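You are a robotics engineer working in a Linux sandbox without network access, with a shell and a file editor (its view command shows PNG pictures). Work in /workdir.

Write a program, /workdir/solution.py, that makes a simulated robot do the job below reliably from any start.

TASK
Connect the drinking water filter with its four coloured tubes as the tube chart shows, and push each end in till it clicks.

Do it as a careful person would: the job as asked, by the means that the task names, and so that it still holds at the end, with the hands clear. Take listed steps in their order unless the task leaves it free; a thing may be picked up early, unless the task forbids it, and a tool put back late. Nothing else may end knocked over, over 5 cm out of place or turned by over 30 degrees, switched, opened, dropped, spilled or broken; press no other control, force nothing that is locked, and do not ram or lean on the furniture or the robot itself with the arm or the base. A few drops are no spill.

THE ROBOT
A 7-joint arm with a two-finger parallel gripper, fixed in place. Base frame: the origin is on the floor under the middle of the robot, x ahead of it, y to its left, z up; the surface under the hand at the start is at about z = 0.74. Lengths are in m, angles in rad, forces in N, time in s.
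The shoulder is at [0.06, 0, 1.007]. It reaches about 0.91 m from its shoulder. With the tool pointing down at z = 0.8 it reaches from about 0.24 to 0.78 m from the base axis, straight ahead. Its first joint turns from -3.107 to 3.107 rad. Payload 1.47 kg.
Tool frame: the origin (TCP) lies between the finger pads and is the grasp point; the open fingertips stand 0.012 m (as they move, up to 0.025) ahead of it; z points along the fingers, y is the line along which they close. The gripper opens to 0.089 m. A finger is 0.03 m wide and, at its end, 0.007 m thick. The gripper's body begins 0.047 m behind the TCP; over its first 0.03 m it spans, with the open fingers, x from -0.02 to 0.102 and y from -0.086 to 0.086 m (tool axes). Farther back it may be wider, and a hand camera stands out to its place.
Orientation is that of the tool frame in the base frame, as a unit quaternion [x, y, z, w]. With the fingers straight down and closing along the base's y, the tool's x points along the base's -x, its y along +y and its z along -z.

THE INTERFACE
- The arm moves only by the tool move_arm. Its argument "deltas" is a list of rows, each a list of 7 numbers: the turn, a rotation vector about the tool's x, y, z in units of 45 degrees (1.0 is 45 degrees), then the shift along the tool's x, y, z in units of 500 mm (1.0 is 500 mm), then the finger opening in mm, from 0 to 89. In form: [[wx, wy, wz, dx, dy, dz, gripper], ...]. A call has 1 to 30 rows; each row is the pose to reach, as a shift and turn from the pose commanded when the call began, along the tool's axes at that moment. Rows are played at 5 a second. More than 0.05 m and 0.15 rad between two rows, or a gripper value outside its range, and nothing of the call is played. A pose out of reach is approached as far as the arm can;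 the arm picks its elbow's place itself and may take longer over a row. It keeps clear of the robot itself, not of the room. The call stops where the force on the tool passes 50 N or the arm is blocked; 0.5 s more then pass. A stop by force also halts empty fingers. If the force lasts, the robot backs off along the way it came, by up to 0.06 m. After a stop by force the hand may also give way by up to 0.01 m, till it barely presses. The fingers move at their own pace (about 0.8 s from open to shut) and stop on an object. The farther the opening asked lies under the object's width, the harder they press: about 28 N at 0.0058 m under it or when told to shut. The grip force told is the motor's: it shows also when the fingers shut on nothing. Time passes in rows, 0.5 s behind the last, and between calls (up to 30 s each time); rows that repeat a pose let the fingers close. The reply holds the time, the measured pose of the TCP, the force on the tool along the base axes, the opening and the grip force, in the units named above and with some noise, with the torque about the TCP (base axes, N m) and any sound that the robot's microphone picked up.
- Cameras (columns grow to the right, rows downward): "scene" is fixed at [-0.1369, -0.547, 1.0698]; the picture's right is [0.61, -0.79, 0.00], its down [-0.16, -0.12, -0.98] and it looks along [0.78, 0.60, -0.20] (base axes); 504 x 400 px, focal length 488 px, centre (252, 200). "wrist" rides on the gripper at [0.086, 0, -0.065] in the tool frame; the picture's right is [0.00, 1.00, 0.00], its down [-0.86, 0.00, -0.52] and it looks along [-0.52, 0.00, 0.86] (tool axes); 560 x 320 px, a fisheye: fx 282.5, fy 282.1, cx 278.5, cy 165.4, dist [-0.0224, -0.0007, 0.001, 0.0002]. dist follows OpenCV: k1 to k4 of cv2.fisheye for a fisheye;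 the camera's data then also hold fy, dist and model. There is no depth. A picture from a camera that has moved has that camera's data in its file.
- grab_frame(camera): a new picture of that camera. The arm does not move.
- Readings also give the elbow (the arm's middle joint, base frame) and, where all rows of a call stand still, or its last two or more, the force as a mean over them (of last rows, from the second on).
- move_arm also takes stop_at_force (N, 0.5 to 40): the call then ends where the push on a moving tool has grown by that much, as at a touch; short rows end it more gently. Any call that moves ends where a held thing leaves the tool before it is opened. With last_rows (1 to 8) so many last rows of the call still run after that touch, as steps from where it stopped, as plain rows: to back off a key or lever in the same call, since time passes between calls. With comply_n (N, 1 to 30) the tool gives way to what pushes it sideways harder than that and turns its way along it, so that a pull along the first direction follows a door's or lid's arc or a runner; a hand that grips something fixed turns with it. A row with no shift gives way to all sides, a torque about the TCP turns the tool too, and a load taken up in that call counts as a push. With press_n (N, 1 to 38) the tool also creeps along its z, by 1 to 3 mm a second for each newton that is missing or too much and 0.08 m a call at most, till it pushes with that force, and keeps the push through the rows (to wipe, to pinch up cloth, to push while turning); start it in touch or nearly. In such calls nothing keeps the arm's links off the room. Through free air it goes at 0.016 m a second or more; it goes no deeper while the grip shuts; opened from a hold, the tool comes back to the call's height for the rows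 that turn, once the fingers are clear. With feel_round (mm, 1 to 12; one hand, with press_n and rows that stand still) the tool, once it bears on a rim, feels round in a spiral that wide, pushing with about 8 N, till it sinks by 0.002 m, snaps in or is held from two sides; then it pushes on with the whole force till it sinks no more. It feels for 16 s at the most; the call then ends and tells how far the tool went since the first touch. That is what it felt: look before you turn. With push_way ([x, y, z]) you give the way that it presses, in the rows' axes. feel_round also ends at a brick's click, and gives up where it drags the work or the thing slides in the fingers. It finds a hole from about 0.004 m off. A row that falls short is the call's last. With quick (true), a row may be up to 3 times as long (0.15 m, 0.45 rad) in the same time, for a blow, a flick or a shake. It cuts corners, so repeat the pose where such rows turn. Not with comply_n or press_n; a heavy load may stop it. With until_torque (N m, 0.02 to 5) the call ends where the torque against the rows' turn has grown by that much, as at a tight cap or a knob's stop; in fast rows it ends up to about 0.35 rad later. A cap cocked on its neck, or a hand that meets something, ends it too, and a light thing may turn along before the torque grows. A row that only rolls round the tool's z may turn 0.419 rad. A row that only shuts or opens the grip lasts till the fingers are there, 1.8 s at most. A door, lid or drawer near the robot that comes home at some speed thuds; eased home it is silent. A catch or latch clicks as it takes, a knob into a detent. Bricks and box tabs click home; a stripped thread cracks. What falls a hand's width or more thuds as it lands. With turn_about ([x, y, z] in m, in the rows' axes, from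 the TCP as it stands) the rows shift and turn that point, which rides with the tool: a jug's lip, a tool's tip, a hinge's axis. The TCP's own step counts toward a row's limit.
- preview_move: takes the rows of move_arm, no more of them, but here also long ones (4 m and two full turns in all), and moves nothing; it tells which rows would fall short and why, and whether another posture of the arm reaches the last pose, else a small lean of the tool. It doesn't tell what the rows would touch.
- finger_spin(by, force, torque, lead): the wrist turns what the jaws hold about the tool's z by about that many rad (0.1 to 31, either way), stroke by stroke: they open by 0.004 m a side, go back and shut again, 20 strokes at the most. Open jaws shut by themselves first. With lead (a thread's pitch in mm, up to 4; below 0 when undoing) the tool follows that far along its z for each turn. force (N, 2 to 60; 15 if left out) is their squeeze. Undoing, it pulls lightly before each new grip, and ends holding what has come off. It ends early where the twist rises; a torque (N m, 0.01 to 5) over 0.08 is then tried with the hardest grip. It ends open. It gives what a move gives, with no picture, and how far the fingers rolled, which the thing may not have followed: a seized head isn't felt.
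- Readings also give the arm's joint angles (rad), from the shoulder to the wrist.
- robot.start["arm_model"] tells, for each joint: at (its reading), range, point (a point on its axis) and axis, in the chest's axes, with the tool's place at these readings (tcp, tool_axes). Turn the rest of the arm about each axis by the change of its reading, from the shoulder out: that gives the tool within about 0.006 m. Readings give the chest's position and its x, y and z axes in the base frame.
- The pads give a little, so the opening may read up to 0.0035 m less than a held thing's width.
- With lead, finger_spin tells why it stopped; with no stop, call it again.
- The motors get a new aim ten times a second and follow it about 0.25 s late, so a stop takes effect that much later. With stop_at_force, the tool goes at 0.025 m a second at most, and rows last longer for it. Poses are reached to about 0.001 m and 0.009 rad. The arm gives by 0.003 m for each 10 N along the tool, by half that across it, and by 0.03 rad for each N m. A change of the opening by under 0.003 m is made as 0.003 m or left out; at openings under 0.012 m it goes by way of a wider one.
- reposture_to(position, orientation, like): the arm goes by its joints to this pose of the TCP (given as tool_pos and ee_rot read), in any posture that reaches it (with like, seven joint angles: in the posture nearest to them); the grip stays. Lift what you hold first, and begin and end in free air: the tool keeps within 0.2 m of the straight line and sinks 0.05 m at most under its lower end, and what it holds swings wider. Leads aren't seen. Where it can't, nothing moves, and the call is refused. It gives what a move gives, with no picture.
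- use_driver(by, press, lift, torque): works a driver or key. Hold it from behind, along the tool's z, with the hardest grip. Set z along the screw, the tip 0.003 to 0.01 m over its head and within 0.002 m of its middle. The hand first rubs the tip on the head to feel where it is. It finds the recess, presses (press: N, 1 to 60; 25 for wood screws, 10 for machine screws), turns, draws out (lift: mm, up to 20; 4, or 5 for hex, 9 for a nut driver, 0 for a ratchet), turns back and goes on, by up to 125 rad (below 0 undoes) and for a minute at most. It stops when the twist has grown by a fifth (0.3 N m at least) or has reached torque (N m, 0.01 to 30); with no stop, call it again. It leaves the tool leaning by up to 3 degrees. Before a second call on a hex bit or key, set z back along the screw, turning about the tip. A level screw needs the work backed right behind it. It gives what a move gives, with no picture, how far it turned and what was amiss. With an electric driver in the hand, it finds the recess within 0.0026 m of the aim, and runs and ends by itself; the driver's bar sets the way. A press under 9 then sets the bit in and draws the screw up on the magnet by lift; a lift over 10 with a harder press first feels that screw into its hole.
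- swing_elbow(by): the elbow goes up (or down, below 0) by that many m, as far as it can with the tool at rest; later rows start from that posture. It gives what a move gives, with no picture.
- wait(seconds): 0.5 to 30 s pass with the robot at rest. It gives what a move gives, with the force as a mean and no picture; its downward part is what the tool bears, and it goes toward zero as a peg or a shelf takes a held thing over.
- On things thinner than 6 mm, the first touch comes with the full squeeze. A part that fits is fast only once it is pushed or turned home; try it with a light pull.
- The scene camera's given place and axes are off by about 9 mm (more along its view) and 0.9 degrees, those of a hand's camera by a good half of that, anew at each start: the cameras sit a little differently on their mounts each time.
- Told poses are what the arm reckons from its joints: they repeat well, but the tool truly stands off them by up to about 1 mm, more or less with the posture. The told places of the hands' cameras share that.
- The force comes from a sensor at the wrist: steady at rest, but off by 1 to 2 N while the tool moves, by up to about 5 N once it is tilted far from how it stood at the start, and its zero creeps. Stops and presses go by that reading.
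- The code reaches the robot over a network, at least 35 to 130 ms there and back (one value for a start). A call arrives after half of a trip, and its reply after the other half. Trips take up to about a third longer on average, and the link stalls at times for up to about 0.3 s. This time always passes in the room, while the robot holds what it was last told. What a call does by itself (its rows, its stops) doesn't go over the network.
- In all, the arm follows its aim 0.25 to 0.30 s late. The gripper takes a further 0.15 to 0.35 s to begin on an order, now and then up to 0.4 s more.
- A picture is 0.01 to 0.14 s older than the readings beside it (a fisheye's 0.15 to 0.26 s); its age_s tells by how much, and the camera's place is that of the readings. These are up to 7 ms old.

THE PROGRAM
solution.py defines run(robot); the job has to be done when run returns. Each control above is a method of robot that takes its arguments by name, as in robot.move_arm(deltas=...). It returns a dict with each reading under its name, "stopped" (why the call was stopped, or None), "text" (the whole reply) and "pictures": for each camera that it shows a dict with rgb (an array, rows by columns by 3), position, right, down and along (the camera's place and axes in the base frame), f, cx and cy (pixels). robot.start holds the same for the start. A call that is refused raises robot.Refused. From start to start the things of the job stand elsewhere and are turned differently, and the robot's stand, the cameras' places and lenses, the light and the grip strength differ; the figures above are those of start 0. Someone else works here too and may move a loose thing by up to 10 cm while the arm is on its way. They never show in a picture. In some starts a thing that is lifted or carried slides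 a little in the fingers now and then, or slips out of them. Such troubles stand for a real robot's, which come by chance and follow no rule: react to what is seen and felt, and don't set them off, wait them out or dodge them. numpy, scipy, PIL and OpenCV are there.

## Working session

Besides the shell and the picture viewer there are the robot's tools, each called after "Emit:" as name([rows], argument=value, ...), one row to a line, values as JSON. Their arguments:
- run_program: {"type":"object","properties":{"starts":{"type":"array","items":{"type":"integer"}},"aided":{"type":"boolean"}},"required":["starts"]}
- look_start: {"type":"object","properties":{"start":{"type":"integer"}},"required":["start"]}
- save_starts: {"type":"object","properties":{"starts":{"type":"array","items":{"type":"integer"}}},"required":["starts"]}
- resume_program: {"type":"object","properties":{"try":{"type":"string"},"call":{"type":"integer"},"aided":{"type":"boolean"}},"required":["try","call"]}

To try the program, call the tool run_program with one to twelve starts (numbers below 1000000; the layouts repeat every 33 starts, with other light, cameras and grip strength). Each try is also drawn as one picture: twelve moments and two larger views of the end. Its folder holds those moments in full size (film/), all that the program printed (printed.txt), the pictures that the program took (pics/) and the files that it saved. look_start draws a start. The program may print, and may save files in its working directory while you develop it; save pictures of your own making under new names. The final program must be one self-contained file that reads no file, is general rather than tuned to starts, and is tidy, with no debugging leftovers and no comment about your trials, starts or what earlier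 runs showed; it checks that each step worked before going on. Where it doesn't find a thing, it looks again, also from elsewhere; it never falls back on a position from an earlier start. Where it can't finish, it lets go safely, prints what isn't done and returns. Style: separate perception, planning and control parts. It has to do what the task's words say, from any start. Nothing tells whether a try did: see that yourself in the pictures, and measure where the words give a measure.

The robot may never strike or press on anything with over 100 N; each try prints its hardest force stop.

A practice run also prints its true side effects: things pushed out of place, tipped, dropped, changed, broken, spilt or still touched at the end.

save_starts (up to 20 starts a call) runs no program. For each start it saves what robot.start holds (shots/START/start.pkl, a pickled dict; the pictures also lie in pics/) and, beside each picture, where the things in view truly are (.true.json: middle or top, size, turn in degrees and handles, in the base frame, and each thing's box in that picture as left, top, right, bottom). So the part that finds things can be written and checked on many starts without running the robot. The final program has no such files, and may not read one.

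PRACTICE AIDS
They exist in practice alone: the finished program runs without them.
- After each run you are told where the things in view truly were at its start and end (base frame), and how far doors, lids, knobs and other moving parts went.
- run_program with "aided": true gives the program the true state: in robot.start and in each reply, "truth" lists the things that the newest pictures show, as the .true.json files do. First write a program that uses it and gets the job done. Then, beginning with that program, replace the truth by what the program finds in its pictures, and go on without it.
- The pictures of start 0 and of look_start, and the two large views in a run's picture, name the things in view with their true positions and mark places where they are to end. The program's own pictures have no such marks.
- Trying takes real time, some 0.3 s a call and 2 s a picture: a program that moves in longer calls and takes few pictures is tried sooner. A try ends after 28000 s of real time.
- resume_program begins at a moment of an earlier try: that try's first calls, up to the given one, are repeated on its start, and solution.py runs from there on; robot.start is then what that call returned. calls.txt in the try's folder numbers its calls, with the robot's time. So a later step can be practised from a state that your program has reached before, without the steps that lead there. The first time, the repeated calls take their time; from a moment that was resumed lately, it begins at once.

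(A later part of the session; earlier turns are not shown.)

```bash
cd /workdir && cat src/d_colour.py src/e_ends.py src/g_geom.py src/h_room.py
```

```text
def white_balance(view, filter_):
    """The camera's colour cast, read off the white caps of the cartridges."""
    caps = [[(row + dx, side * y, 0.062) for y in np.linspace(0.06, 0.105, 16) for dx in (-0.01, 0.0, 0.01)]
            for row in (-0.072, 0.0, 0.072) for side in (1, -1)]
    pixels = view.sample(filter_.to_base(caps)).reshape(-1, 3).astype(float) + 1
    pixels = pixels[pixels.max(1) < 252]
    white = pixels[pixels.sum(1) >= np.percentile(pixels.sum(1), 65)]
    return np.median(white / white[:, 1:2], axis=0)


def colour_share(rgb, colour):
    """From 0 to 1: how surely white-balanced pixels have a tube's colour."""
    logs = np.log(rgb + 5.0)
    red, blue = logs[..., 0] - logs[..., 1], logs[..., 2] - logs[..., 1]
    if colour == "red":
        margin = np.minimum(red - 0.55, red + blue - 0.15) / 0.4
    elif colour == "yellow":
        margin = np.minimum((-blue - 0.42 - 0.7 * np.maximum(red, 0.15)) / 0.3, (red + 0.12) / 0.15)
    elif colour == "green":
        margin = np.minimum((-red - 0.13) / 0.25, (0.3 * red - blue - 0.03) / 0.1)
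    else:
        margin = np.minimum(blue - 0.22, blue - red - 0.3) / 0.25
    return np.clip(0.5 + margin, 0, 1).astype(np.float32)


class End:
    """A tube end: the front of its sleeve, and the way its stem points."""

    def __init__(self, shoulder, axis):
        self.shoulder, self.axis, self.match, self.views = np.array(shoulder, float), unit(axis), 0.0, []
        self.middle = self.shoulder - self.axis * SLEEVE_LENGTH / 2


def draw_end(end, place, rays, blur, spread=0.0):
    """For rays from a place: how much they show an end's colour, and whether they pass near its outline."""
    offset = place - end.shoulder
    cos = rays @ end.axis
    sin = np.sqrt(np.maximum(1 - cos * cos, 1e-4))
    aside = np.abs(rays @ np.cross(end.axis, offset)) / sin
    along = (offset @ end.axis - (rays @ offset) * cos) / (sin * sin)

    def inside(front, back, radius):
        bulge = np.sqrt(np.maximum(radius ** 2 - aside ** 2, 0)) * np.abs(cos)
        return np.minimum(radius - aside, np.minimum(front - along, along - back) * sin + bulge)

    colour = np.zeros(len(rays))
    for front, back, radius, coloured in END_PARTS[::-1 if (end.middle - place) @ end.axis < 0 else 1]:
        edge = spread if coloured else -spread
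        colour += (coloured - colour) * np.clip(0.5 + (inside(front, back, radius) + edge) / blur, 0, 1)
    return colour, inside(0.006, -0.045, SLEEVE_RADIUS + 0.004) > 0


def patch_of(view, end, colour):
    """Rays and colour of the unhidden pixels round an end, and their spacing there."""
    pixel = np.linalg.norm(end.middle - view.place) / view.focal[0]
    stride, reach = max(1, int(0.0009 / pixel)), int(0.04 / pixel)
    uv = np.mgrid[-reach:reach + 1:stride, -reach:reach + 1:stride].reshape(2, -1).T + view.project(end.middle).astype(int)
    uv = uv[view.shows(uv)]
    rays = view.ray(uv)
    near = draw_end(end, view.place, rays, pixel)[1]
    return view.place, rays[near], view.share(colour)[uv[near, 1], uv[near, 0]], 2.2 * pixel


def overlap(end, patch):
    """From 0 to 1: how well an end explains the colour round it."""
    place, rays, seen, blur = patch
    drawn = draw_end(end, place, rays, blur)[0]
    return np.minimum(drawn, seen).sum() / (np.maximum(drawn, seen).sum() + 5)


def fit_end(views, guess, colour, level=None):
    """The end that best explains the views; with a level, one that lies flat with its axis at that height."""
    end = guess
    for widen in (3.0, 1.5, 1.0):
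        patches = [patch_of(view, end, colour) for view in views]
        across = np.linalg.svd(end.axis[None])[2][1:]
        start = end

        def moved(x):
            axis = unit(start.axis + x[3:5] @ across / 0.02)
            return End(start.middle + x[:3] + axis * SLEEVE_LENGTH / 2, axis)

        def misfit(x):
            trial = moved(x)
            terms = [draw_end(trial, place, rays, blur * widen, x[5])[0] - seen for place, rays, seen, blur in patches]
            flat = [] if level is None else [(trial.middle[2] - level) / 0.0001, trial.axis[2] / 0.005]
            return np.concatenate(terms + [flat, x / 0.01, [x[5] / 0.001]])

        end = moved(least_squares(misfit, np.zeros(6), jac=lambda x: slopes(misfit, x), x_scale=0.001,
                                  max_nfev=12, ftol=1e-3).x)
    end.match, end.views = float(np.mean([overlap(end, patch_of(view, end, colour)) for view in views])), views
    return end


def lies_flat(end, level):
    return abs(end.axis[2]) < 0.1 and abs(end.middle[2] - level) < 0.003


def slopes(function, x, step=5e-5):
    here = function(x)
    return np.column_stack([(function(x + shift) - here) / step for shift in np.eye(len(x)) * step])


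def sleeve_likeness(view, colour, points):
    """From 0 to 1: whether the colour is as thick as a sleeve where the points are seen; nan where hidden."""
    radius = (view.values(view.thickness(colour), points) + 0.5) * np.linalg.norm(points - view.place, axis=1) / view.focal[0]
    return np.clip(np.minimum(radius - 0.004, 0.017 - radius) / 0.003, 0, 1)


def thick_spots(view, colour):
    """Pixels where a colour is locally at its thickest."""
    thickness = view.thickness(colour)
    peaks = (thickness >= 2.5) & (thickness >= cv2.dilate(thickness, np.ones((5, 5))))
    return np.argwhere(peaks)[:, ::-1]


def best_apart(points, scores, gap, count):
    """The best of some points that lie a gap apart."""
    chosen = []
    while len(chosen) < count and len(points):
        chosen.append(points[scores.argmax()])
        far = np.linalg.norm(points - chosen[-1], axis=1) > gap
        points, scores = points[far], scores[far]
    return chosen


def likely_axes(views, colour, spot, axes):
    """The ways a stem may point from a spot: colour runs on behind it as a tube, and stops ahead."""
    offsets = np.array([-0.042, -0.036, -0.03, -0.025, -0.008, 0.008, 0.021, 0.027])
    weights = np.array([0.5, 1.0, 1.0, 1.0, 1.0, 1.0, -0.7, -0.7])
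    points = spot + axes[:, None] * offsets[:, None]
    score = sum(view.sample(points, cv2.GaussianBlur(view.share(colour), (0, 0), 2.0)) @ weights for view in views)
    return best_apart(axes, score, 0.4, 3)


def parallax(views, point):
    """The widest angle between the lines of sight to a point."""
    sights = unit([view.place - point for view in views]).reshape(-1, 3)
    return np.arccos(np.min(sights @ sights.T, initial=1.0))


def find_ends(views, colour, allowed):
    """The ends of a colour that two or more views show, the best first."""
    depths = np.geomspace(0.08, 0.55, 260)
    points = np.concatenate([(view.place + view.ray(thick_spots(view, colour))[:, None] * depths[:, None]).reshape(-1, 3)
                             for view in views])
    points = points[allowed(points)]
    likeness = np.sort([np.nan_to_num(sleeve_likeness(view, colour, points)) for view in views], axis=0)
    agreed = likeness[-2] > 0.4
    axes = unit([v for v in itertools.product(range(-8, 9), repeat=3) if np.abs(v).max() == 8])
    ends = []
    for spot in best_apart(points[agreed], likeness.sum(0)[agreed], 0.016, 5):
        seeing = [view for view in views if sleeve_likeness(view, colour, spot[None])[0] > 0.4]
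        if parallax(seeing, spot) > 0.3:
            ends += [refined(fit_end(seeing, End(spot + axis * SLEEVE_LENGTH / 2, axis), colour), colour)
                     for axis in likely_axes(seeing, colour, spot, axes)]
    distinct = []
    for end in sorted(ends, key=lambda end: -end.match - 0.06 * len(end.views)):
        own = [view for view in end.views if not any(in_line(view, end, other) for other in distinct)]
        if end.match > MIN_MATCH and len(own) >= 2:
            distinct.append(end)
    return distinct


def in_line(view, end, other):
    return np.linalg.norm(np.cross(unit(other.middle - view.place), end.middle - view.place)) < 0.012


def refined(end, colour):
    """An end fitted again without the view that shows it worst, if that is partly blocked and can be spared."""
    matches = [overlap(end, patch_of(view, end, colour)) for view in end.views]
    rest = [view for view, match in zip(end.views, matches) if match > min(matches)]
    return fit_end(rest, end, colour) if min(matches) < MIN_MATCH and parallax(rest, end.middle) > 0.3 else end


def likely_places(views, colour, room, allowed):
    """Places worth a closer look: where an end may rest on the table or the filter."""
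    points = []
    for view in views:
        rays, depths = view.ray(thick_spots(view, colour)), 0.08
        for _ in range(12):
            depths = np.minimum(depths + room.solid(view.place + rays * np.reshape(depths, (-1, 1))) - LYING_HEIGHT, 2.0)
        points.append(view.place + rays * depths[:, None])
    points = np.concatenate(points)
    points = points[allowed(points) & (points[:, 2] < room.filter.pose[2] + 0.02)]
    score = np.nansum([sleeve_likeness(view, colour, points) - 0.45 for view in views], axis=0)
    spots = np.array(best_apart(points[score > 0.2], score[score > 0.2], 0.016, 5)).reshape(-1, 3)
    places = []
    while len(spots):
        pair = np.flatnonzero(np.linalg.norm(spots - spots[0], axis=1) < 0.08)
        places.append(spots[pair[:2]].mean(0))
        spots = np.delete(spots, pair, axis=0)
    return places


def lying_tube(views, colour, level, allowed):
    """Points on a level that have a colour in at least two views."""
    points = np.concatenate([view.on_level(np.argwhere(view.thickness(colour) > 0)[::3, ::-1], level) for view in views])
    points = np.unique(np.round(points[allowed(points)] / 0.003), axis=0) * 0.003
    votes = sum(np.nan_to_num(view.values(view.share(colour), points)) > 0.5 for view in views)
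    return points[votes >= 2]


def straight_pieces(points, level):
    """Straight pieces of a lying tube, each as a sleeve in its place would lie."""
    pieces = []
    for centre in best_apart(points, np.zeros(len(points)), 0.02, 30):
        near = points[np.linalg.norm(points - centre, axis=1) < 0.02, :2]
        if len(near) > 10:
            spreads, axes = np.linalg.eigh(np.cov(near.T))
            middle, axis = np.append(near.mean(0), level), np.append(axes[:, 1], 0.0)
            if spreads[0] < 0.0032 ** 2 and spreads[1] > 0.009 ** 2:
                pieces += [End(middle + way * axis * SLEEVE_LENGTH / 2, way * axis) for way in (1, -1)]
    return pieces


def colour_near(view, colour, spot, radius):
    """The area of a colour that a view shows round a spot."""
    rays = view.ray(np.argwhere(view.thickness(colour) > 0)[:, ::-1])
    distance = np.linalg.norm(spot - view.place)
    return np.sum(np.linalg.norm(rays * distance + view.place - spot, axis=1) < radius) * (distance / view.focal[0]) ** 2


def plug_height(view, colour, top):
    """How far a sleeve stands over a port's top, infinite where none is seen."""
    heights = np.arange(-0.003, STEM_LENGTH, 0.0005)
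    patch = patch_of(view, End(top + UP * 0.003, -UP), colour)
    matches = [overlap(End(top + UP * height, -UP), patch) for height in heights]
    print("  plug", colour, round(max(matches), 2), round(heights[np.argmax(matches)] * 1000, 1))  #DBG
    return heights[np.argmax(matches)] if max(matches) > 0.45 else np.inf


def standing_height(views, colour, top):
    """A plug's height over its port from several views: infinite if the port is empty, None if they do not tell."""
    plug = End(top + UP * 0.002, -UP)
    seeing = [view for view in views if overlap(plug, patch_of(view, plug, colour)) > 0.3]
    if parallax(seeing, top) > 0.3:
        plug = refined(fit_end(seeing, plug, colour), colour)
        print("   stand", len(plug.views), round(plug.match, 2), ((plug.shoulder - top) * 1000).round(1))  #DBG
        return plug.middle[2] - SLEEVE_LENGTH / 2 - top[2] if plug.match > 0.75 else None
    return np.inf if not seeing and any(find_ring(view, top, 0.004) is not None for view in views) else None


def fit_held(view, colour, end, across):
    """Where a held end sits, which may have slid between the pads: along its axis and `across` it."""
    strip = end.shoulder + np.arange(0.016, -0.052, -0.0003)[:, None] * end.axis
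    points = strip[:, None] + np.linspace(-0.0012, 0.0012, 3)[:, None] * np.cross(end.axis, across)
    seen, rays = view.sample(points, view.share(colour)).max(1), unit(strip - view.place)

    def misfit(x):
        trial = End(end.shoulder + x[0] * end.axis + x[1] * across, end.axis)
        return np.append(draw_end(trial, view.place, rays, 0.0012, x[2])[0] - seen, [x[1] / 0.02, x[2] / 0.0005])

    start = min(([along, aside, 0.0] for along in np.arange(-0.014, 0.015, 0.001) for aside in (-0.008, 0.0, 0.008)),
                key=lambda x: np.sum(misfit(x) ** 2))
    x = least_squares(misfit, start, jac=lambda x: slopes(misfit, x), x_scale=0.001).x
    print("  held", (x * 1000).round(1), round(np.mean(misfit(x) ** 2), 3))  #DBG
    return End(end.shoulder + x[0] * end.axis + x[1] * across, end.axis)

class Pose:
    """A place of the TCP with the hand's azimuth (not wrapped, as the wrist has stops), pitch and roll."""

    def __init__(self, position, angles):
        self.position, self.angles = np.array(position, float), np.array([*angles, 0.0][:3], float)
        self.frame = hand_frame(*self.angles)

    @staticmethod
    def holding(point, target, angles):
        """The pose that puts a point of the tool frame on a target."""
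        pose = Pose(target, angles)
        pose.position -= pose.frame @ point
        return pose

    def at(self, points):
        return self.position + np.asarray(points) @ self.frame.T

    def shifted(self, shift):
        return Pose(self.position + shift, self.angles)

    def turned(self, vector, about):
        angles = hand_angles(turn(vector) @ self.frame)
        angles[0] = self.angles[0] + wrap(angles[0] - self.angles[0])
        return Pose(about + turn(vector) @ (self.position - about), angles)

    def backed(self, distance):
        return self.shifted(-distance * self.frame[:, 2])

    def levelled(self, most):
        return Pose(self.position, [self.angles[0], *np.clip(self.angles[1:], -most, most)])

    def distance(self, other):
        return np.linalg.norm(self.position - other.position) + 0.1 * np.linalg.norm(self.angles - other.angles)

    def towards(self, goal, step=0.04, turn_step=0.12):
        """Evenly spaced poses on the way to a goal."""
        shift, swing = goal.position - self.position, goal.angles - self.angles
        count = int(max(1, np.ceil(np.linalg.norm(shift) / step), np.ceil(np.abs(swing).sum() / turn_step)))
        return [Pose(self.position + shift * k / count, self.angles + swing * k / count) for k in range(1, count + 1)]

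    def bearing(self):
        return azimuth_of(self.position - SHOULDER)

    def stretch(self):
        """How far the wrist is from the shoulder."""
        back = SHOULDER - self.at([0.0, 0.0, -0.247])
        along = back @ self.frame[:, 2]
        return np.hypot(along, np.sqrt(max(back @ back - along ** 2, 0)) - 0.076)

    def strain(self):
        """0 for a pose that is easily reached, up to 1 at the arm's limits, infinite beyond."""
        stretch, twist = self.stretch(), abs(self.angles[0] - self.bearing())
        if not STRETCH[0] <= stretch <= STRETCH[1] or twist > MAX_TWIST + 0.02:
            return np.inf
        return max(0.0, (stretch - 0.58) / 0.05, (0.24 - stretch) / 0.08, (twist - 2.6) / 0.5)

    def unwound(self, near=None):
        """The same pose with its azimuth within the wrist's stops, on the side of the azimuth `near`."""
        near = self.bearing() if near is None else near
        azimuth = np.clip(near + wrap(self.angles[0] - near), self.bearing() - MAX_TWIST, self.bearing() + MAX_TWIST)
        return Pose(self.position, [azimuth, *self.angles[1:]])

    def in_reach(self):
        """The nearest pose towards or away from the shoulder that the arm reaches."""
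        pose = self
        for _ in range(6):
            excess = pose.stretch() - np.clip(pose.stretch(), *STRETCH)
            if excess:
                pose = pose.shifted(-1.1 * excess * heading(pose.bearing()))
        return pose


def viewpoint(target, distance, azimuth, tilt):
    """The pose from which the hand camera sees a target above the fingers, looking `tilt` off the vertical."""
    sight = CAMERA_PITCH - 0.14
    return Pose.holding(CAMERA_AT + distance * np.array([-np.sin(sight), 0.0, np.cos(sight)]), target, [azimuth, sight - tilt])


class Hold:
    """How an end sits in the fingers: its shoulder and axis in the tool frame."""

    def __init__(self, shoulder, lean):
        self.shoulder, self.lean = np.array(shoulder, float), lean
        self.axis = np.array([np.sin(lean), 0.0, np.cos(lean)])
        self.back = np.array([np.cos(lean), 0.0, -np.sin(lean)])

    @staticmethod
    def planned(lean, depth):
        """The fingers' corners reach `depth` past the axis and stay clear of the port when the end is home."""
        hold = Hold([-0.015, 0.0, 0.025], lean)
        hold.shoulder += depth * hold.back + ((depth + 0.0066) * np.tan(lean) + 0.003) * hold.axis
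        return hold

    @staticmethod
    def centred(lean, depth):
        """The middle of the sleeve lies at the middle of the fingertips, whose corners reach `depth` past it."""
        hold = Hold([0.0, 0.0, 0.025], lean)
        hold.shoulder += (depth - 0.015 * abs(np.cos(lean))) * hold.back + SLEEVE_LENGTH / 2 * hold.axis
        return hold

    @staticmethod
    def pressing(lean):
        """The "shoulder" is the place of the fingertips that bears on a sleeve's back."""
        return Hold([0.011, 0.0, 0.025], max(lean, 0.5))

    @staticmethod
    def taken(pose, end):
        """The hold after the fingers have centred an end at this pose."""
        middle, axis = (end.middle - pose.position) @ pose.frame * [1, 0, 1], unit(end.axis @ pose.frame * [1, 0, 1])
        return Hold(middle + axis * SLEEVE_LENGTH / 2, np.arctan2(axis[0], axis[2]))

    def on(self, end, side, near=None):
        """The pose that holds an end so, with the hand towards `side` of it."""
        back = unit(side - end.axis * (side @ end.axis))
        frame = (np.outer(end.axis, self.axis) + np.outer(back, self.back)
                 + np.outer(np.cross(end.axis, back), np.cross(self.axis, self.back)))
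        angles = Pose(end.shoulder - frame @ self.shoulder, hand_angles(frame)).unwound(near).angles
        return Pose.holding(self.shoulder - self.axis * SLEEVE_LENGTH / 2, end.middle, angles)

    def upright(self, shoulder, azimuth):
        """The pose that holds the end stem down."""
        return Pose.holding(self.shoulder, shoulder, [azimuth, -self.lean])

    def end(self, pose):
        return End(pose.at(self.shoulder), pose.frame @ self.axis)



def holds(kind, leans, depths):
    """Holds with their costs, from the costs of leans (in degrees) and of depths."""
    return [(kind(np.radians(lean), depth), leans[lean] + depths[depth]) for lean in leans for depth in depths]


FIRST_HOLDS = holds(Hold.planned, {32: 0.3, 39: 0.0, 45: 0.2, 53: 1.2}, {0.0064: 0.4, 0.011: 0.0})
SECOND_HOLDS = holds(Hold.planned, {25: 0.8, 32: 0.0, 39: 0.1, 45: 0.4, 52: 1.2}, {0.0064: 0.9, 0.012: 0.0})
MOVING_HOLDS = holds(Hold.centred, {45: 0.6, 65: 0.0, 85: 0.0, 105: 0.3}, {0.0052: 0.4, 0.011: 0.0})
PIECE_HOLDS = holds(Hold.centred, {70: 0.5, 90: 0.0}, {0.0052: 0.0})

def arch(first, second, length):
    """Points along a tube of this length that runs between two ends."""
    a, b = (end.shoulder - 0.033 * end.axis for end in (first, second))
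    t = np.linspace(0, 1, 40)[:, None]
    for reach in np.arange(0.02, 0.3, 0.01):
        points = (1 - t) ** 3 * a + 3 * (1 - t) * t * ((1 - t) * (a - reach * first.axis) + t * (b - reach * second.axis)) + t ** 3 * b
        if np.linalg.norm(np.diff(points, axis=0), axis=1).sum() > length:
            break
    return points


def hanging_tube(tube, plug, end):
    """Points that cover where a half-connected tube may be: its bend sags outwards and may lean to a side."""
    points = arch(plug, end, tube.length)
    rise = np.maximum(points[:, 2] - np.linspace(points[0, 2], points[-1, 2], len(points)), 0)
    out = heading(azimuth_of(end.middle - plug.middle))
    leans = [a * out + b * tube.sway * np.cross(UP, out) - c * tube.sway * UP
             for a, b, c in ((0.1, 0, 0), (0.25, 0, 0.8), (0.15, -1, 0.4), (0.15, 1, 0.4))]
    return np.concatenate([points + (rise ** 1.5 / np.sqrt(rise.max() + 1e-6))[:, None] * lean for lean in leans])


class Room:
    """What the hand has to keep off: solid things, and the tubes, which give way."""

    def __init__(self, filter_, ends=(), tubes=(), arches=()):
        self.filter, self.ends, self.tube_points, self.arches = filter_, list(ends), list(tubes), list(arches)
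        self.sleeves = np.array([end.shoulder - d * end.axis for end in ends for d in (0.003, 0.013, 0.023)]).reshape(-1, 3)
        self.tubes = cKDTree(np.concatenate([np.zeros((1, 3)), *tubes]))

    def adding(self, ends=(), tubes=()):
        return Room(self.filter, self.ends + list(ends), self.tube_points + list(tubes), self.arches)

    def floor(self, point):
        """The height of the board or the table under a point."""
        x, y, _ = np.abs(self.filter.to_local(point))
        return self.filter.table_z + (BOARD_HEIGHT if x < 0.112 and y < 0.215 else 0.0)

    def solid(self, points):
        """Distance from the table, the filter, the sleeves and the chart."""
        x, y, z = np.moveaxis(self.filter.to_local(points), -1, 0)
        row, mirrored, side = x - np.clip(np.rint(x / 0.072), -1, 1) * 0.072, x * np.sign(y) + 0.072, np.abs(y)

        def outside(*gaps):
            return np.sqrt(sum(np.maximum(gap, 0) ** 2 for gap in gaps))

        parts = [z, outside(np.abs(x) - 0.112, side - 0.215, z - BOARD_HEIGHT),
                 outside(np.hypot(row, z - 0.045) - 0.027, side - 0.108),
                 outside(np.hypot(row, side - 0.125) - 0.0105, z - PORT_HEIGHT),
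                 outside(np.hypot(mirrored, side - 0.185) - 0.0105, z - PORT_HEIGHT),
                 outside(np.abs(mirrored) - 0.014, np.abs(side - 0.192) - 0.021, z - 0.042),
                 outside(0.94 * (0.135 - x) + 0.34 * z, side - 0.27, z - 0.28)]
        parts += [np.linalg.norm(points - sleeve, axis=-1) - 0.009 for sleeve in self.sleeves]
        return np.min(parts, axis=0)

    def soft(self, points):
        """Distance from the tubes; a finished arch counts as thicker the higher it is, as it may lean to a side."""
        distances = [self.tubes.query(points, distance_upper_bound=0.1)[0]]
        for course in self.arches:
            gaps = cdist(points.reshape(-1, 3), course) - ARCH_SWAY * (course[:, 2] - course[0, 2])
            distances.append(gaps.min(1).reshape(points.shape[:-1]))
        return np.min(distances, axis=0) - TUBE_RADIUS

    def gaps(self, poses):
        """For each pose and each ball of the hand: the gap to the solid things, and to the tubes."""
        balls = hand_balls(OPENING)
        centres = np.array([pose.at(balls[:, :3]) for pose in poses])
        return self.solid(centres) - balls[:, 3], self.soft(centres) - balls[:, 3]

    def tightness(self, poses, pad_gap=0.002):
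        """For each pose: 0 with room all round the hand, more where it is tight, infinite where it collides."""
        solid, soft = self.gaps(poses)
        pads, rest = solid[:, :PADS].min(1), solid[:, PADS:].min(1)
        cost = (2 * np.clip(1 - rest / 0.015, 0, 1) ** 2 + np.clip(1 - soft.min(1) / 0.012, 0, 3.5) ** 2
                + 4 * np.clip(-soft[:, :PADS].min(1) / 0.002, 0, 1))
        return np.where((pads < pad_gap) | (rest < 0.003), np.inf, cost + 0.7 * np.clip(1 - (pads - pad_gap) / 0.006, 0, 1))



class Scene:
    """What is known of the filter and the tubes."""

    def __init__(self, filter_):
        self.filter, self.plugged, self.proud = filter_, set(), set()
        self.places = {tube: [] for tube in TUBES}
        self.lying = {tube: np.zeros((0, 3)) for tube in TUBES}
        self.hanging = {}

    def plugs(self, tube):
        return [End(self.filter.port(port), -UP) for port in tube.ports if port in self.plugged]

    def record(self, port, height):
        """Keep how high a sleeve stands in a port: home, proud of it, or not there at all."""
        self.plugged = self.plugged | {port} if np.isfinite(height) else self.plugged - {port}
        self.proud = self.proud | {port} if HOME_HEIGHT < height < np.inf else self.proud - {port}

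    def move_filter(self, filter_):
        for tube, end in self.hanging.items():
            self.hanging[tube] = End(filter_.to_base(self.filter.to_local(end.shoulder)), filter_.axes @ self.filter.axes.T @ end.axis)
        self.filter = filter_

    def crowding(self, tube, top):
        """For each of AZIMUTHS: how much a plugged tube leads towards a hand at its port."""
        return 3 * np.maximum(np.cos(AZIMUTHS - azimuth_of(self.course(tube).mean(0) - top)), 0)

    def course(self, tube):
        """Points along a tube."""
        plugs = self.plugs(tube)
        if len(plugs) == 2:
            return arch(*plugs, tube.length)
        return hanging_tube(tube, plugs[0], self.hanging[tube]) if plugs else self.lying[tube]

    def room(self, without=None):
        tubes = [tube for tube in TUBES if tube is not without]
        ends = [plug for tube in TUBES for plug in self.plugs(tube)]
        ends += [self.hanging[tube] for tube in tubes if len(self.plugs(tube)) == 1]
        return Room(self.filter, ends, [self.course(tube) for tube in tubes if len(self.plugs(tube)) < 2],
                    [self.course(tube) for tube in tubes if len(self.plugs(tube)) == 2])

    def free(self, points):
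        """Whether a loose end or tube can be at these points."""
        x, y, z = points.T
        inside = (x > 0.15) & (x < 0.95) & (np.abs(y) < 0.6) & (z > self.filter.table_z) & (z < 1.0)
        plugs = [End(self.filter.port(port) + UP * height, -UP) for port in self.plugged for height in (0.0, 0.008)]
        inside[inside] = Room(self.filter, plugs).solid(points[inside]) > 0.003
        return inside

    def note(self, views):
        """Keep what some views show of the tubes that lie on the table."""
        for tube in TUBES:
            if not self.plugs(tube):
                old = self.lying[tube]
                unseen = np.isnan([view.values(view.clear, old) for view in views]).sum(0) > len(views) - 2
                seen = lying_tube(views, tube.colour, self.filter.table_z + 0.005, self.free)
                self.lying[tube] = np.concatenate([old[unseen], seen])
```

```bash
cd /workdir && cat src/i_plan.py src/k_arm.py
```

```text
Grasp = namedtuple("Grasp", "cost end hold side pose approach")
Swing = namedtuple("Swing", "cost grasp around azimuth")
AZIMUTHS = np.radians(np.arange(-225, 226, 7.5))


def through(start, *goals):
    """Evenly spaced poses, all in reach, from a start through some goals."""
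    poses = [pose.in_reach() for a, b in zip((start,) + goals, goals) if a.distance(b) > 1e-6 for pose in a.towards(b)]
    return poses[:-1] + [goals[-1]]


def plan_route(start, goal, room):
    """Poses that lead to a goal. Near tubes the hand only goes along its fingers or up and down, so as not to hook one.

    It stands about upright for wide turns, as the wrist may flip over otherwise.
    """
    most = 0.25 if abs(goal.angles[0] - start.angles[0]) > 0.6 else np.pi
    solid, soft = room.gaps([start, goal])
    solid_margin, soft_margin = np.minimum(solid.min(0) - 0.001, 0.03), np.minimum(soft.min(0) - 0.001, 0.035)
    best_cost, best = np.inf, None
    for height, leave, arrive in itertools.product((0.0, 0.88, 0.96, 1.03, STATION_Z), (0.0, 0.07), (0.0, 0.07)):
        near = start.backed(leave), goal.backed(arrive)
        raised = [pose.shifted(UP * max(height - pose.position[2], 0)).levelled(most) for pose in near]
        path = through(start, near[0], *raised, near[1], goal)
        if len(path) < best_cost:
            solid, soft = room.gaps(path)
            crossing = room.gaps([raised[0].in_reach()] + through(*raised))[1].min()
            cost = (len(path) + 5000 * max((solid_margin - solid).max(), 0)
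                    + 1500 * (max((soft_margin - soft).max(), 0) + max(0.03 - crossing, 0)))
            best_cost, best = min((best_cost, best), (cost, path), key=lambda option: option[0])
    return best


def plan_views(target, start, room, tilt, avoid=()):
    """Two poses that see a target from different ways, `tilt` off the vertical if they can."""
    poses = [viewpoint(target, distance, azimuth, t) for azimuth in AZIMUTHS[::2]
             for t in np.radians([-10, 5, 20, 35, 50, 62]) for distance in (0.19, 0.23, 0.28, 0.33)]
    poses = [pose for pose in poses if pose.strain() < 0.9]
    if len(poses) < 2:
        return []
    offsets = np.array([pose.at(CAMERA_AT) - target for pose in poses])
    sights = unit(offsets)
    lines = target + sights[:, None] * np.linspace(0.02, 0.19, 20)[:, None]
    solid, soft = (gaps.min(1) for gaps in room.gaps(poses))
    cost = (3 * np.clip(1 - room.solid(lines).min(1) / 0.012, 0, 1) + 6 * np.clip(1 - soft / 0.045, 0, 2)
            + np.where((solid < 0.02) | (soft < 0.015), np.inf, 0) + 2 * (np.arccos(sights[:, 2]) - tilt) ** 2
            + 8 * np.linalg.norm(offsets, axis=1) + 0.5 * np.array([pose.strain() for pose in poses]))
    for sight in avoid:
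        cost += 2 * np.clip((sights @ sight - 0.85) / 0.15, 0, 1)
    angles = np.array([pose.angles for pose in poses])
    parallax = np.arccos(np.clip(sights @ sights.T, -1, 1))
    total = (cost + 0.15 * np.abs(angles - start.angles).sum(1))[:, None] + cost + 6 * np.clip(0.75 - parallax, 0, 1)
    total += 0.3 * np.abs(angles[:, None] - angles).sum(-1)
    first, second = np.unravel_index(total.argmin(), total.shape)
    return [poses[first], poses[second]] if np.isfinite(total.min()) else []


def grasps_of(end, room, choices, failed=(), steps=36):
    """All ways to take an end that the hand has room and reach for, the best first; those like a failed pose last."""
    top = unit(np.cross(np.cross(end.axis, UP + [1e-4, 0, 0]), end.axis))
    sides = [turn(end.axis * angle) @ top for angle in np.arange(steps) * 2 * np.pi / steps]
    options = []
    for (hold, cost), side in itertools.product(choices, sides):
        if (hold.axis[2] * end.axis + hold.back[2] * side)[2] > -0.45:
            continue
        pose = hold.on(end, side)
        approach = unit(UP * (1 - abs(end.axis[2])) - pose.frame[:, 2] * abs(end.axis[2]))
        cost += abs(pose.angles[2]) + max(pose.strain(), pose.shifted(approach * APPROACH).strain())
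        cost += sum(3 * np.exp(-np.sum((other.frame - pose.frame) ** 2) / 0.3) for other in failed
                    if np.linalg.norm(other.position - pose.position) < 0.03)
        if np.isfinite(cost):
            options.append(Grasp(cost, end, hold, side, pose, approach))
    if not options:
        return []
    poses = [option.pose.shifted(option.approach * d) for option in options for d in (0.0, 0.018, APPROACH)]
    tight = room.tightness(poses).reshape(-1, 3).max(1)
    return sorted((option._replace(cost=option.cost + t) for option, t in zip(options, tight) if np.isfinite(t)),
                  key=lambda option: option.cost)


def insertion_costs(hold, top, room):
    """For each of AZIMUTHS: how hard it is to push a held end into the port at `top` from there and to leave."""
    poses = [hold.upright(top, azimuth) for azimuth in AZIMUTHS]
    away = [pose.backed(0.06) for pose in poses]
    strain = [max(pose.strain(), other.strain(), pose.shifted(UP * 0.04).strain()) for pose, other in zip(poses, away)]
    return strain + np.maximum(room.tightness(poses, -0.004), room.tightness(away))


def swings(grasp, plug, top, costs):
    """Ways to bring a second end over to a port, round either side of the plug.

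    The tube has to lead away from the hand all the way, or it winds round it, and should twist little.
    """
    def winding(angle):
        return np.clip((np.abs(angle - np.pi) - 1.6) / 0.5, 0, None) ** 2

    begin = azimuth_of(grasp.end.middle - plug.middle)
    short_way = wrap(azimuth_of(top - plug.shoulder) - begin)
    hand_turn = AZIMUTHS - grasp.pose.angles[0]
    lead = (begin + np.pi - grasp.pose.angles[0]) % (2 * np.pi)
    for around in (short_way, short_way - np.sign(short_way) * 2 * np.pi):
        total = (grasp.cost + costs + winding(lead) + winding(lead + around - hand_turn)
                 + 0.1 * (2 * around - hand_turn) ** 2 + 0.15 * np.abs(hand_turn) + 0.2 * abs(around))
        yield Swing(total.min(), grasp, around, AZIMUTHS[total.argmin()])


def plan_second(tube, end, plug, top, room, failed=(), rough=False, known=None):
    """The best grasp of a half-connected tube's free end with its swing over to a port, or None."""
    known = {} if known is None else known
    choices, steps, tries = (SECOND_HOLDS[3:4], 18, 3) if rough else (SECOND_HOLDS, 36, 40)
    options = []
    for grasp in grasps_of(end, room.adding(tubes=[hanging_tube(tube, plug, end)]), choices, failed, steps):
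        key = tuple(grasp.hold.shoulder)
        if key not in known:
            known[key] = insertion_costs(grasp.hold, top, room)
        options += [swing for swing in swings(grasp, plug, top, known[key]) if np.isfinite(swing.cost)]
    best = None
    for swing in sorted(options, key=lambda swing: swing.cost)[:tries]:
        if best and swing.cost >= best.cost:
            break
        hold, start = swing.grasp.hold, swing.grasp.pose
        path = through(start, *swing_path(hold, start, plug, top, swing))[2:]
        brushing = np.clip(1 - room.gaps(path)[1].min(1) / 0.008, 0, 3)
        if not best or swing.cost + brushing.sum() < best.cost:
            best = swing._replace(cost=swing.cost + brushing.sum())
    return best


def swing_path(hold, start, plug, top, swing):
    """Poses that take a second end round its plug and over a port, keeping the tube off the hand."""
    around, azimuth = swing.around, swing.azimuth
    begin = hold.end(start).middle - plug.shoulder
    radius, span = max(np.linalg.norm(begin[:2]), 0.055), np.linalg.norm(top - plug.shoulder)
    arc = np.sign(around) * max(abs(around) - 0.8 * np.arccos(min(radius / span, 1)), 0)
    points = [radius * heading(azimuth_of(begin) + angle) for angle in np.linspace(0, arc, 2 + int(abs(arc) / 0.2))]
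    points = np.concatenate([points, np.linspace(points[-1], top - plug.shoulder, 13)[1:]])
    progress = np.cumsum([0, *np.linalg.norm(np.diff(points, axis=0), axis=1)])
    turned = np.unwrap(np.arctan2(points[:, 1], points[:, 0]))
    turned -= turned[0]
    azimuths = start.angles[0] + turned + (azimuth - start.angles[0] - turned[-1]) * progress / progress[-1]
    azimuths = np.clip(azimuths, *sorted((start.angles[0], azimuth)))
    poses = [start.shifted(UP * 0.02)]
    for point, angle in zip(plug.shoulder + points[:-1] + UP * SWING_HEIGHT, azimuths):
        beyond = max(np.cos(angle - azimuth_of(point - SHOULDER)), 0)
        poses.append(Pose.holding(hold.shoulder, point, [angle, -hold.lean + beyond * (hold.lean + 0.1)]).in_reach())
    return poses + [Pose.holding(hold.shoulder, top + UP * SWING_HEIGHT, [azimuth, HOVER_PITCH])]


def hanging_end(tube, top, azimuth, room):
    """Where the free end of a tube comes to rest when the other is plugged in and it hangs towards an azimuth."""
    shoulder = top + tube.aside * heading(azimuth) - UP * tube.drop
    shoulder[2] = max(shoulder[2], room.floor(shoulder) + STEM_LENGTH)
    return End(shoulder, -UP - (0.13 + 1.5 * tube.drop) * heading(azimuth))


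def hanging_azimuth(hand_azimuth, side):
    """A free end hangs on the tool's +y or -y side, a little away from the hand."""
    return hand_azimuth - side * np.radians(103)


def hanging_side(view, tube, end, azimuth, room):
    """On which side of the hand a view shows the free end of a held tube: 1, -1, or 0 if it is unclear."""
    areas = [colour_near(view, tube.colour, hanging_end(tube, end.shoulder, hanging_azimuth(azimuth, side), room).middle, 0.04)
             for side in (1, -1)]
    print(" areas", np.round(np.array(areas) * 1e6))  #DBG
    return int(np.sign(areas[0] - areas[1])) if max(areas) > 3 * min(areas) + 6e-5 else 0


class FirstPlanner:
    """Chooses the port and the hand's azimuth for a tube's first end, so that its second end is easy to fetch."""

    def __init__(self, tube, room):
        self.tube, self.room, self.later = tube, room, {}
        self.ways = np.radians(np.arange(0, 360, 15))
        for port, other in (tube.ports, tube.ports[::-1]):
            plug, known = End(room.filter.port(port), -UP), {}
            costs = np.array([self._second_cost(plug, way, room.filter.port(other), known) for way in self.ways])
            self.later[port] = 0.5 * costs + 0.25 * (np.roll(costs, 1) + np.roll(costs, -1))

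    def _second_cost(self, plug, way, top, known):
        end = hanging_end(self.tube, plug.shoulder, way, self.room)
        gap = self.room.solid(end.middle + np.array([[0, 0, 0.012], [0, 0, 0.04]])).min() - SLEEVE_RADIUS
        if gap < 0.004:
            return 30.0
        plan = plan_second(self.tube, end, plug, top, self.room.adding([plug]), rough=True, known=known)
        return 20.0 if plan is None else min(plan.cost, 20.0) + 2 * max(1 - gap / 0.02, 0)

    def best(self, hold, side):
        """(cost, port, azimuth) for a held end whose tube hangs to this side."""
        plans = []
        for port, later in self.later.items():
            costs = (insertion_costs(hold, self.room.filter.port(port), self.room)
                     + np.interp(hanging_azimuth(AZIMUTHS, side), self.ways, later, period=2 * np.pi))
            plans.append((costs.min(), port, AZIMUTHS[costs.argmin()]))
        return min(plans)


def plan_lay_down(start, room):
    """Where to lay a held tube in front of the filter, its stems across the robot's way: first and last shoulder."""
    plans = []
    for x, y, way in itertools.product((0.3, 0.33, 0.36), np.arange(-0.2, 0.21, 0.05), (-1, 1)):
        last = np.array([x, y, room.filter.table_z + LYING_HEIGHT])
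        bed = last + np.array([(dx, way * dy, 0) for dx in (-0.06, 0, 0.06) for dy in np.arange(-0.26, 0.08, 0.02)])
        gap = min(room.soft(bed).min(), room.solid(bed + UP * 0.04).min() + 0.01, 0.05)
        first = last - [0, way * 0.2, 0]
        plans.append((-100 * gap + np.linalg.norm((first - start.position)[:2]) + 2 * abs(y) - 5 * x, first, last))
    return min(plans, key=lambda plan: plan[0])[1:]



def plan_first(ends, lying, room, planner, failed):
    """The best grasp for plugging a loose tube in, as (cost, grasp, side the tube will hang on), or None."""
    plans, known = [], {}
    for end in ends:
        others = [other for other in ends if other is not end]
        rest = others[0].middle if others else lying.mean(0) if len(lying) else end.middle
        for grasp in grasps_of(end, room.adding(others), FIRST_HOLDS, failed)[:40]:
            side = 1 if (rest - end.middle) @ grasp.pose.frame[:, 1] >= 0 else -1
            key = (side, *grasp.hold.shoulder)
            if key not in known:
                known[key] = planner.best(grasp.hold, side)[0]
            plans.append((grasp.cost + known[key] + 5 * (1 - end.match), grasp, side))
    return min(plans, key=lambda plan: plan[0], default=None)


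def plan_move(ends, room, failed):
    """The best grasp for just moving a tube, or None."""
    grasps = [grasp for end in ends
              for grasp in grasps_of(end, room.adding([other for other in ends if other is not end]), MOVING_HOLDS, failed)[:1]]
    return min(grasps, key=lambda grasp: grasp.cost + 5 * (1 - grasp.end.match), default=None)


def plan_piece(points, room, failed):
    """The best grasp of a lying tube between its ends, or None."""
    pieces = straight_pieces(points, room.filter.table_z + LYING_HEIGHT)
    return min((grasp for piece in pieces for grasp in grasps_of(piece, room, PIECE_HOLDS, failed, 1)),
               key=lambda grasp: grasp.cost, default=None)


def inspection_views(room, side):
    """Poses that show the plugs at one end of the filter, as close as the tubes allow."""
    target, views = room.filter.to_base([0.0, side * 0.14, PORT_HEIGHT + 0.01]), []
    for azimuth in room.filter.pose[3] + side * np.radians([145, 115, 80]):
        poses = [viewpoint(target, distance, azimuth, tilt).in_reach() for distance in (0.25, 0.29, 0.33) for tilt in (0.85, 0.7)]
        views += [pose for pose, gaps in zip(poses, room.gaps(poses)[1]) if gaps.min() > 0.025][:1]
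    return views


def lift_path(hold, start, over, pitch):
    """Poses that raise a held end over a point, level the hand and bring it to a pitch."""
    first = start.shifted(UP * 0.025).in_reach()
    last = Pose.holding(hold.shoulder, over, [start.angles[0], pitch]).in_reach().unwound(start.angles[0])
    return through(start, first, last)


def carry_path(hold, start, goal, filter_):
    """Poses that take a hanging tube from one place to another, round the front of the filter."""
    begin, end = (filter_.to_local(hold.end(pose).shoulder) for pose in (start, goal))
    corners = [begin, [end[0], end[1], begin[2]]]
    if begin[1] * end[1] < 0:
        corners[1:1] = [[min(x, -0.16), y, begin[2]] for x, y in ((begin[0], 0.12 * np.sign(begin[1])), (end[0], 0.12 * np.sign(end[1])))]
    corners = filter_.to_base(corners)
    progress = np.cumsum([0, *np.linalg.norm(np.diff(corners, axis=0), axis=1)]) + 1e-6
    poses = [Pose.holding(hold.shoulder, corner, start.angles + (goal.angles - start.angles) * part)
             for corner, part in zip(corners, progress / progress[-1])]
    return through(start, *[pose.unwound(pose.angles[0]) for pose in poses], goal)


def station_over(pose):
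    """An easy pose high over another."""
    bearing = pose.bearing()
    place = SHOULDER + heading(bearing) * np.clip(np.linalg.norm((pose.position - SHOULDER)[:2]), 0.36, 0.46)
    return Pose([place[0], place[1], STATION_Z], [pose.angles[0], 0.0]).unwound(pose.angles[0])


def straight_push(aim, stem, force, moment, extra):
    """The next aim of a push on a stem: it yields to what would jam the stem, and presses down by `extra` more.

    The loaded arm bends up and outwards, which is made up for in advance.
    """
    out, reach = heading(aim.bearing()), np.linalg.norm((aim.position - SHOULDER)[:2])
    bending = 0.03 * np.cross(stem - aim.position, UP) - 0.0016 * reach * np.cross(UP, out)
    shift = 0.00045 * force * [1, 1, 0] - extra * (0.00026 * out + 0.00135 * reach * UP)
    tilt = 0.04 * np.sign(moment) * np.maximum(np.abs(moment) - 0.03, 0) * [1, 1, 0] - extra * bending
    return aim.turned(tilt, stem).shifted(shift)

class Arm:
    """Moves the hand through poses and keeps the newest readings."""

    def __init__(self, robot):
        self.robot, self.clicks = robot, 0
        self.opening = min(robot.start["gripper_width"], 0.089)
        if robot.start["grip_force"] > 10: self.opening = 0.0  #DBG
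        self._read(robot.start, azimuth_of(robot.start["tool_pos"] - SHOULDER) - robot.start["joint angles"][6])
        self.aim = self.pose

    def _read(self, reply, azimuth):
        self.reply = reply
        self.clicks += any(line.startswith("heard") and ("snap" in line or "click" in line) for line in reply["text"].splitlines())
        self.width = reply["gripper_width"]
        self.wrench = np.array([reply["contact_force"], reply["ft_torque"]], float)
        self.pose = Pose(reply["tool_pos"], hand_angles(Rotation.from_quat(reply["ee_rot"]).as_matrix()))
        self.pose.angles[0] = azimuth + wrap(self.pose.angles[0] - azimuth)

    def _rows(self, poses):
        return [[*map(float, Rotation.from_matrix(self.aim.frame.T @ pose.frame).as_rotvec() / (np.pi / 4)),
                 *map(float, (pose.position - self.aim.position) @ self.aim.frame / 0.5), self.opening * 1000]
                for pose in poses]

    def play(self, poses, **options):
        """Run through poses; False if the arm stopped or fell short."""
        poses = [pose for a, b in zip([self.aim] + poses, poses) for pose in a.towards(b, 0.048, 0.145)]
        for first in range(0, len(poses), 30):
            part = poses[first:first + 30]
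            self._read(self.robot.move_arm(deltas=self._rows(part), **options), part[len(part) // 2].angles[0])
            dbg_move(self, part[-1])  #DBG
            if self.reply["stopped"] or "out of reach" in self.reply["text"] or "press_n" in options:
                self.aim = self.pose
                return False
            self.aim = part[-1]
        return True

    def go(self, goal, rest=0, step=0.04, **options):
        return self.play(self.aim.towards(goal, step) + [goal] * rest, **options)

    def reached(self, poses):
        """The number of the pose that the hand is nearest to."""
        return int(np.argmin([pose.distance(self.pose) for pose in poses]))

    def feel(self, poses, force=4):
        """Run slowly through poses; False where something resists twice, as a single stop may be the sensor's drift."""
        stuck = None
        while not self.play(poses, stop_at_force=force):
            if not self.reply["stopped"] or stuck and stuck.distance(self.pose) < 0.02:
                return False
            stuck, poses = self.pose, poses[self.reached(poses):]
        return True

    def follow(self, route, room):
        """Run along a route, feeling the way near tubes; go back where something resists."""
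        route = [self.aim] + route + route[-1:] * 2
        near = room.gaps(route)[1].min(1) < 0.012
        for careful, part in itertools.groupby(range(1, len(route)), lambda i: near[i - 1] or near[i]):
            poses = [route[i] for i in part]
            if not (self.feel(poses) if careful else self.play(poses)):
                if self.reply["stopped"]:
                    print("   RESISTS")  #DBG
                    self.play(route[:max(self.reached(route), 1)][::-1])
                return False
        return True

    def settled_wrench(self):
        """The force and the torque at rest, as a mean of a few readings."""
        readings = [self.robot.wait(seconds=0.5) for _ in range(3)]
        return np.mean([[reading["contact_force"], reading["ft_torque"]] for reading in readings], axis=0)

    def grip(self, opening):
        self.opening = opening
        self.play([self.aim] * 4)

    def drifted(self):
        """Whether the elbow or the wrist has wandered off the upright posture, as they do over many moves."""
        joints = self.reply["joint angles"]
        return abs(joints[2]) > 0.9 or abs(joints[4]) > 1.7 or abs(joints[6] + self.aim.angles[0] - self.aim.bearing()) > 1.7

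    def straighten(self, pose, room):
        """Rise into free air and go to a pose there, arriving with the elbow up."""
        self.follow(plan_route(self.aim, station_over(self.aim), room), room)
        if self.pose.position[2] < STATION_Z - 0.06:
            self.go(self.aim.shifted(UP * (STATION_Z - self.aim.position[2])).in_reach())
        like = [pose.bearing(), 0.0, 0.0, 1.8, 0.0, 1.3, pose.bearing() - pose.angles[0]]
        try:
            reply = self.robot.reposture_to(position=pose.position.tolist(), like=[float(angle) for angle in like],
                                            orientation=Rotation.from_matrix(pose.frame).as_quat().tolist())
        except self.robot.Refused as refusal:
            print("The arm keeps its posture:", refusal)
            return
        self._read(reply, pose.angles[0])
        print("   reposture")  #DBG
        dbg_move(self, pose)  #DBG
        self.aim = self.pose if reply["stopped"] else pose

    def travel(self, goal, room):
        """Take the empty hand to a goal and let it settle there; False if it did not get there."""
        if not self.drifted() and self.follow(plan_route(self.aim, goal, room), room) and not self.drifted():
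            return True
        self.straighten(station_over(goal), room)
        return self.follow(plan_route(self.aim, goal, room), room)
```

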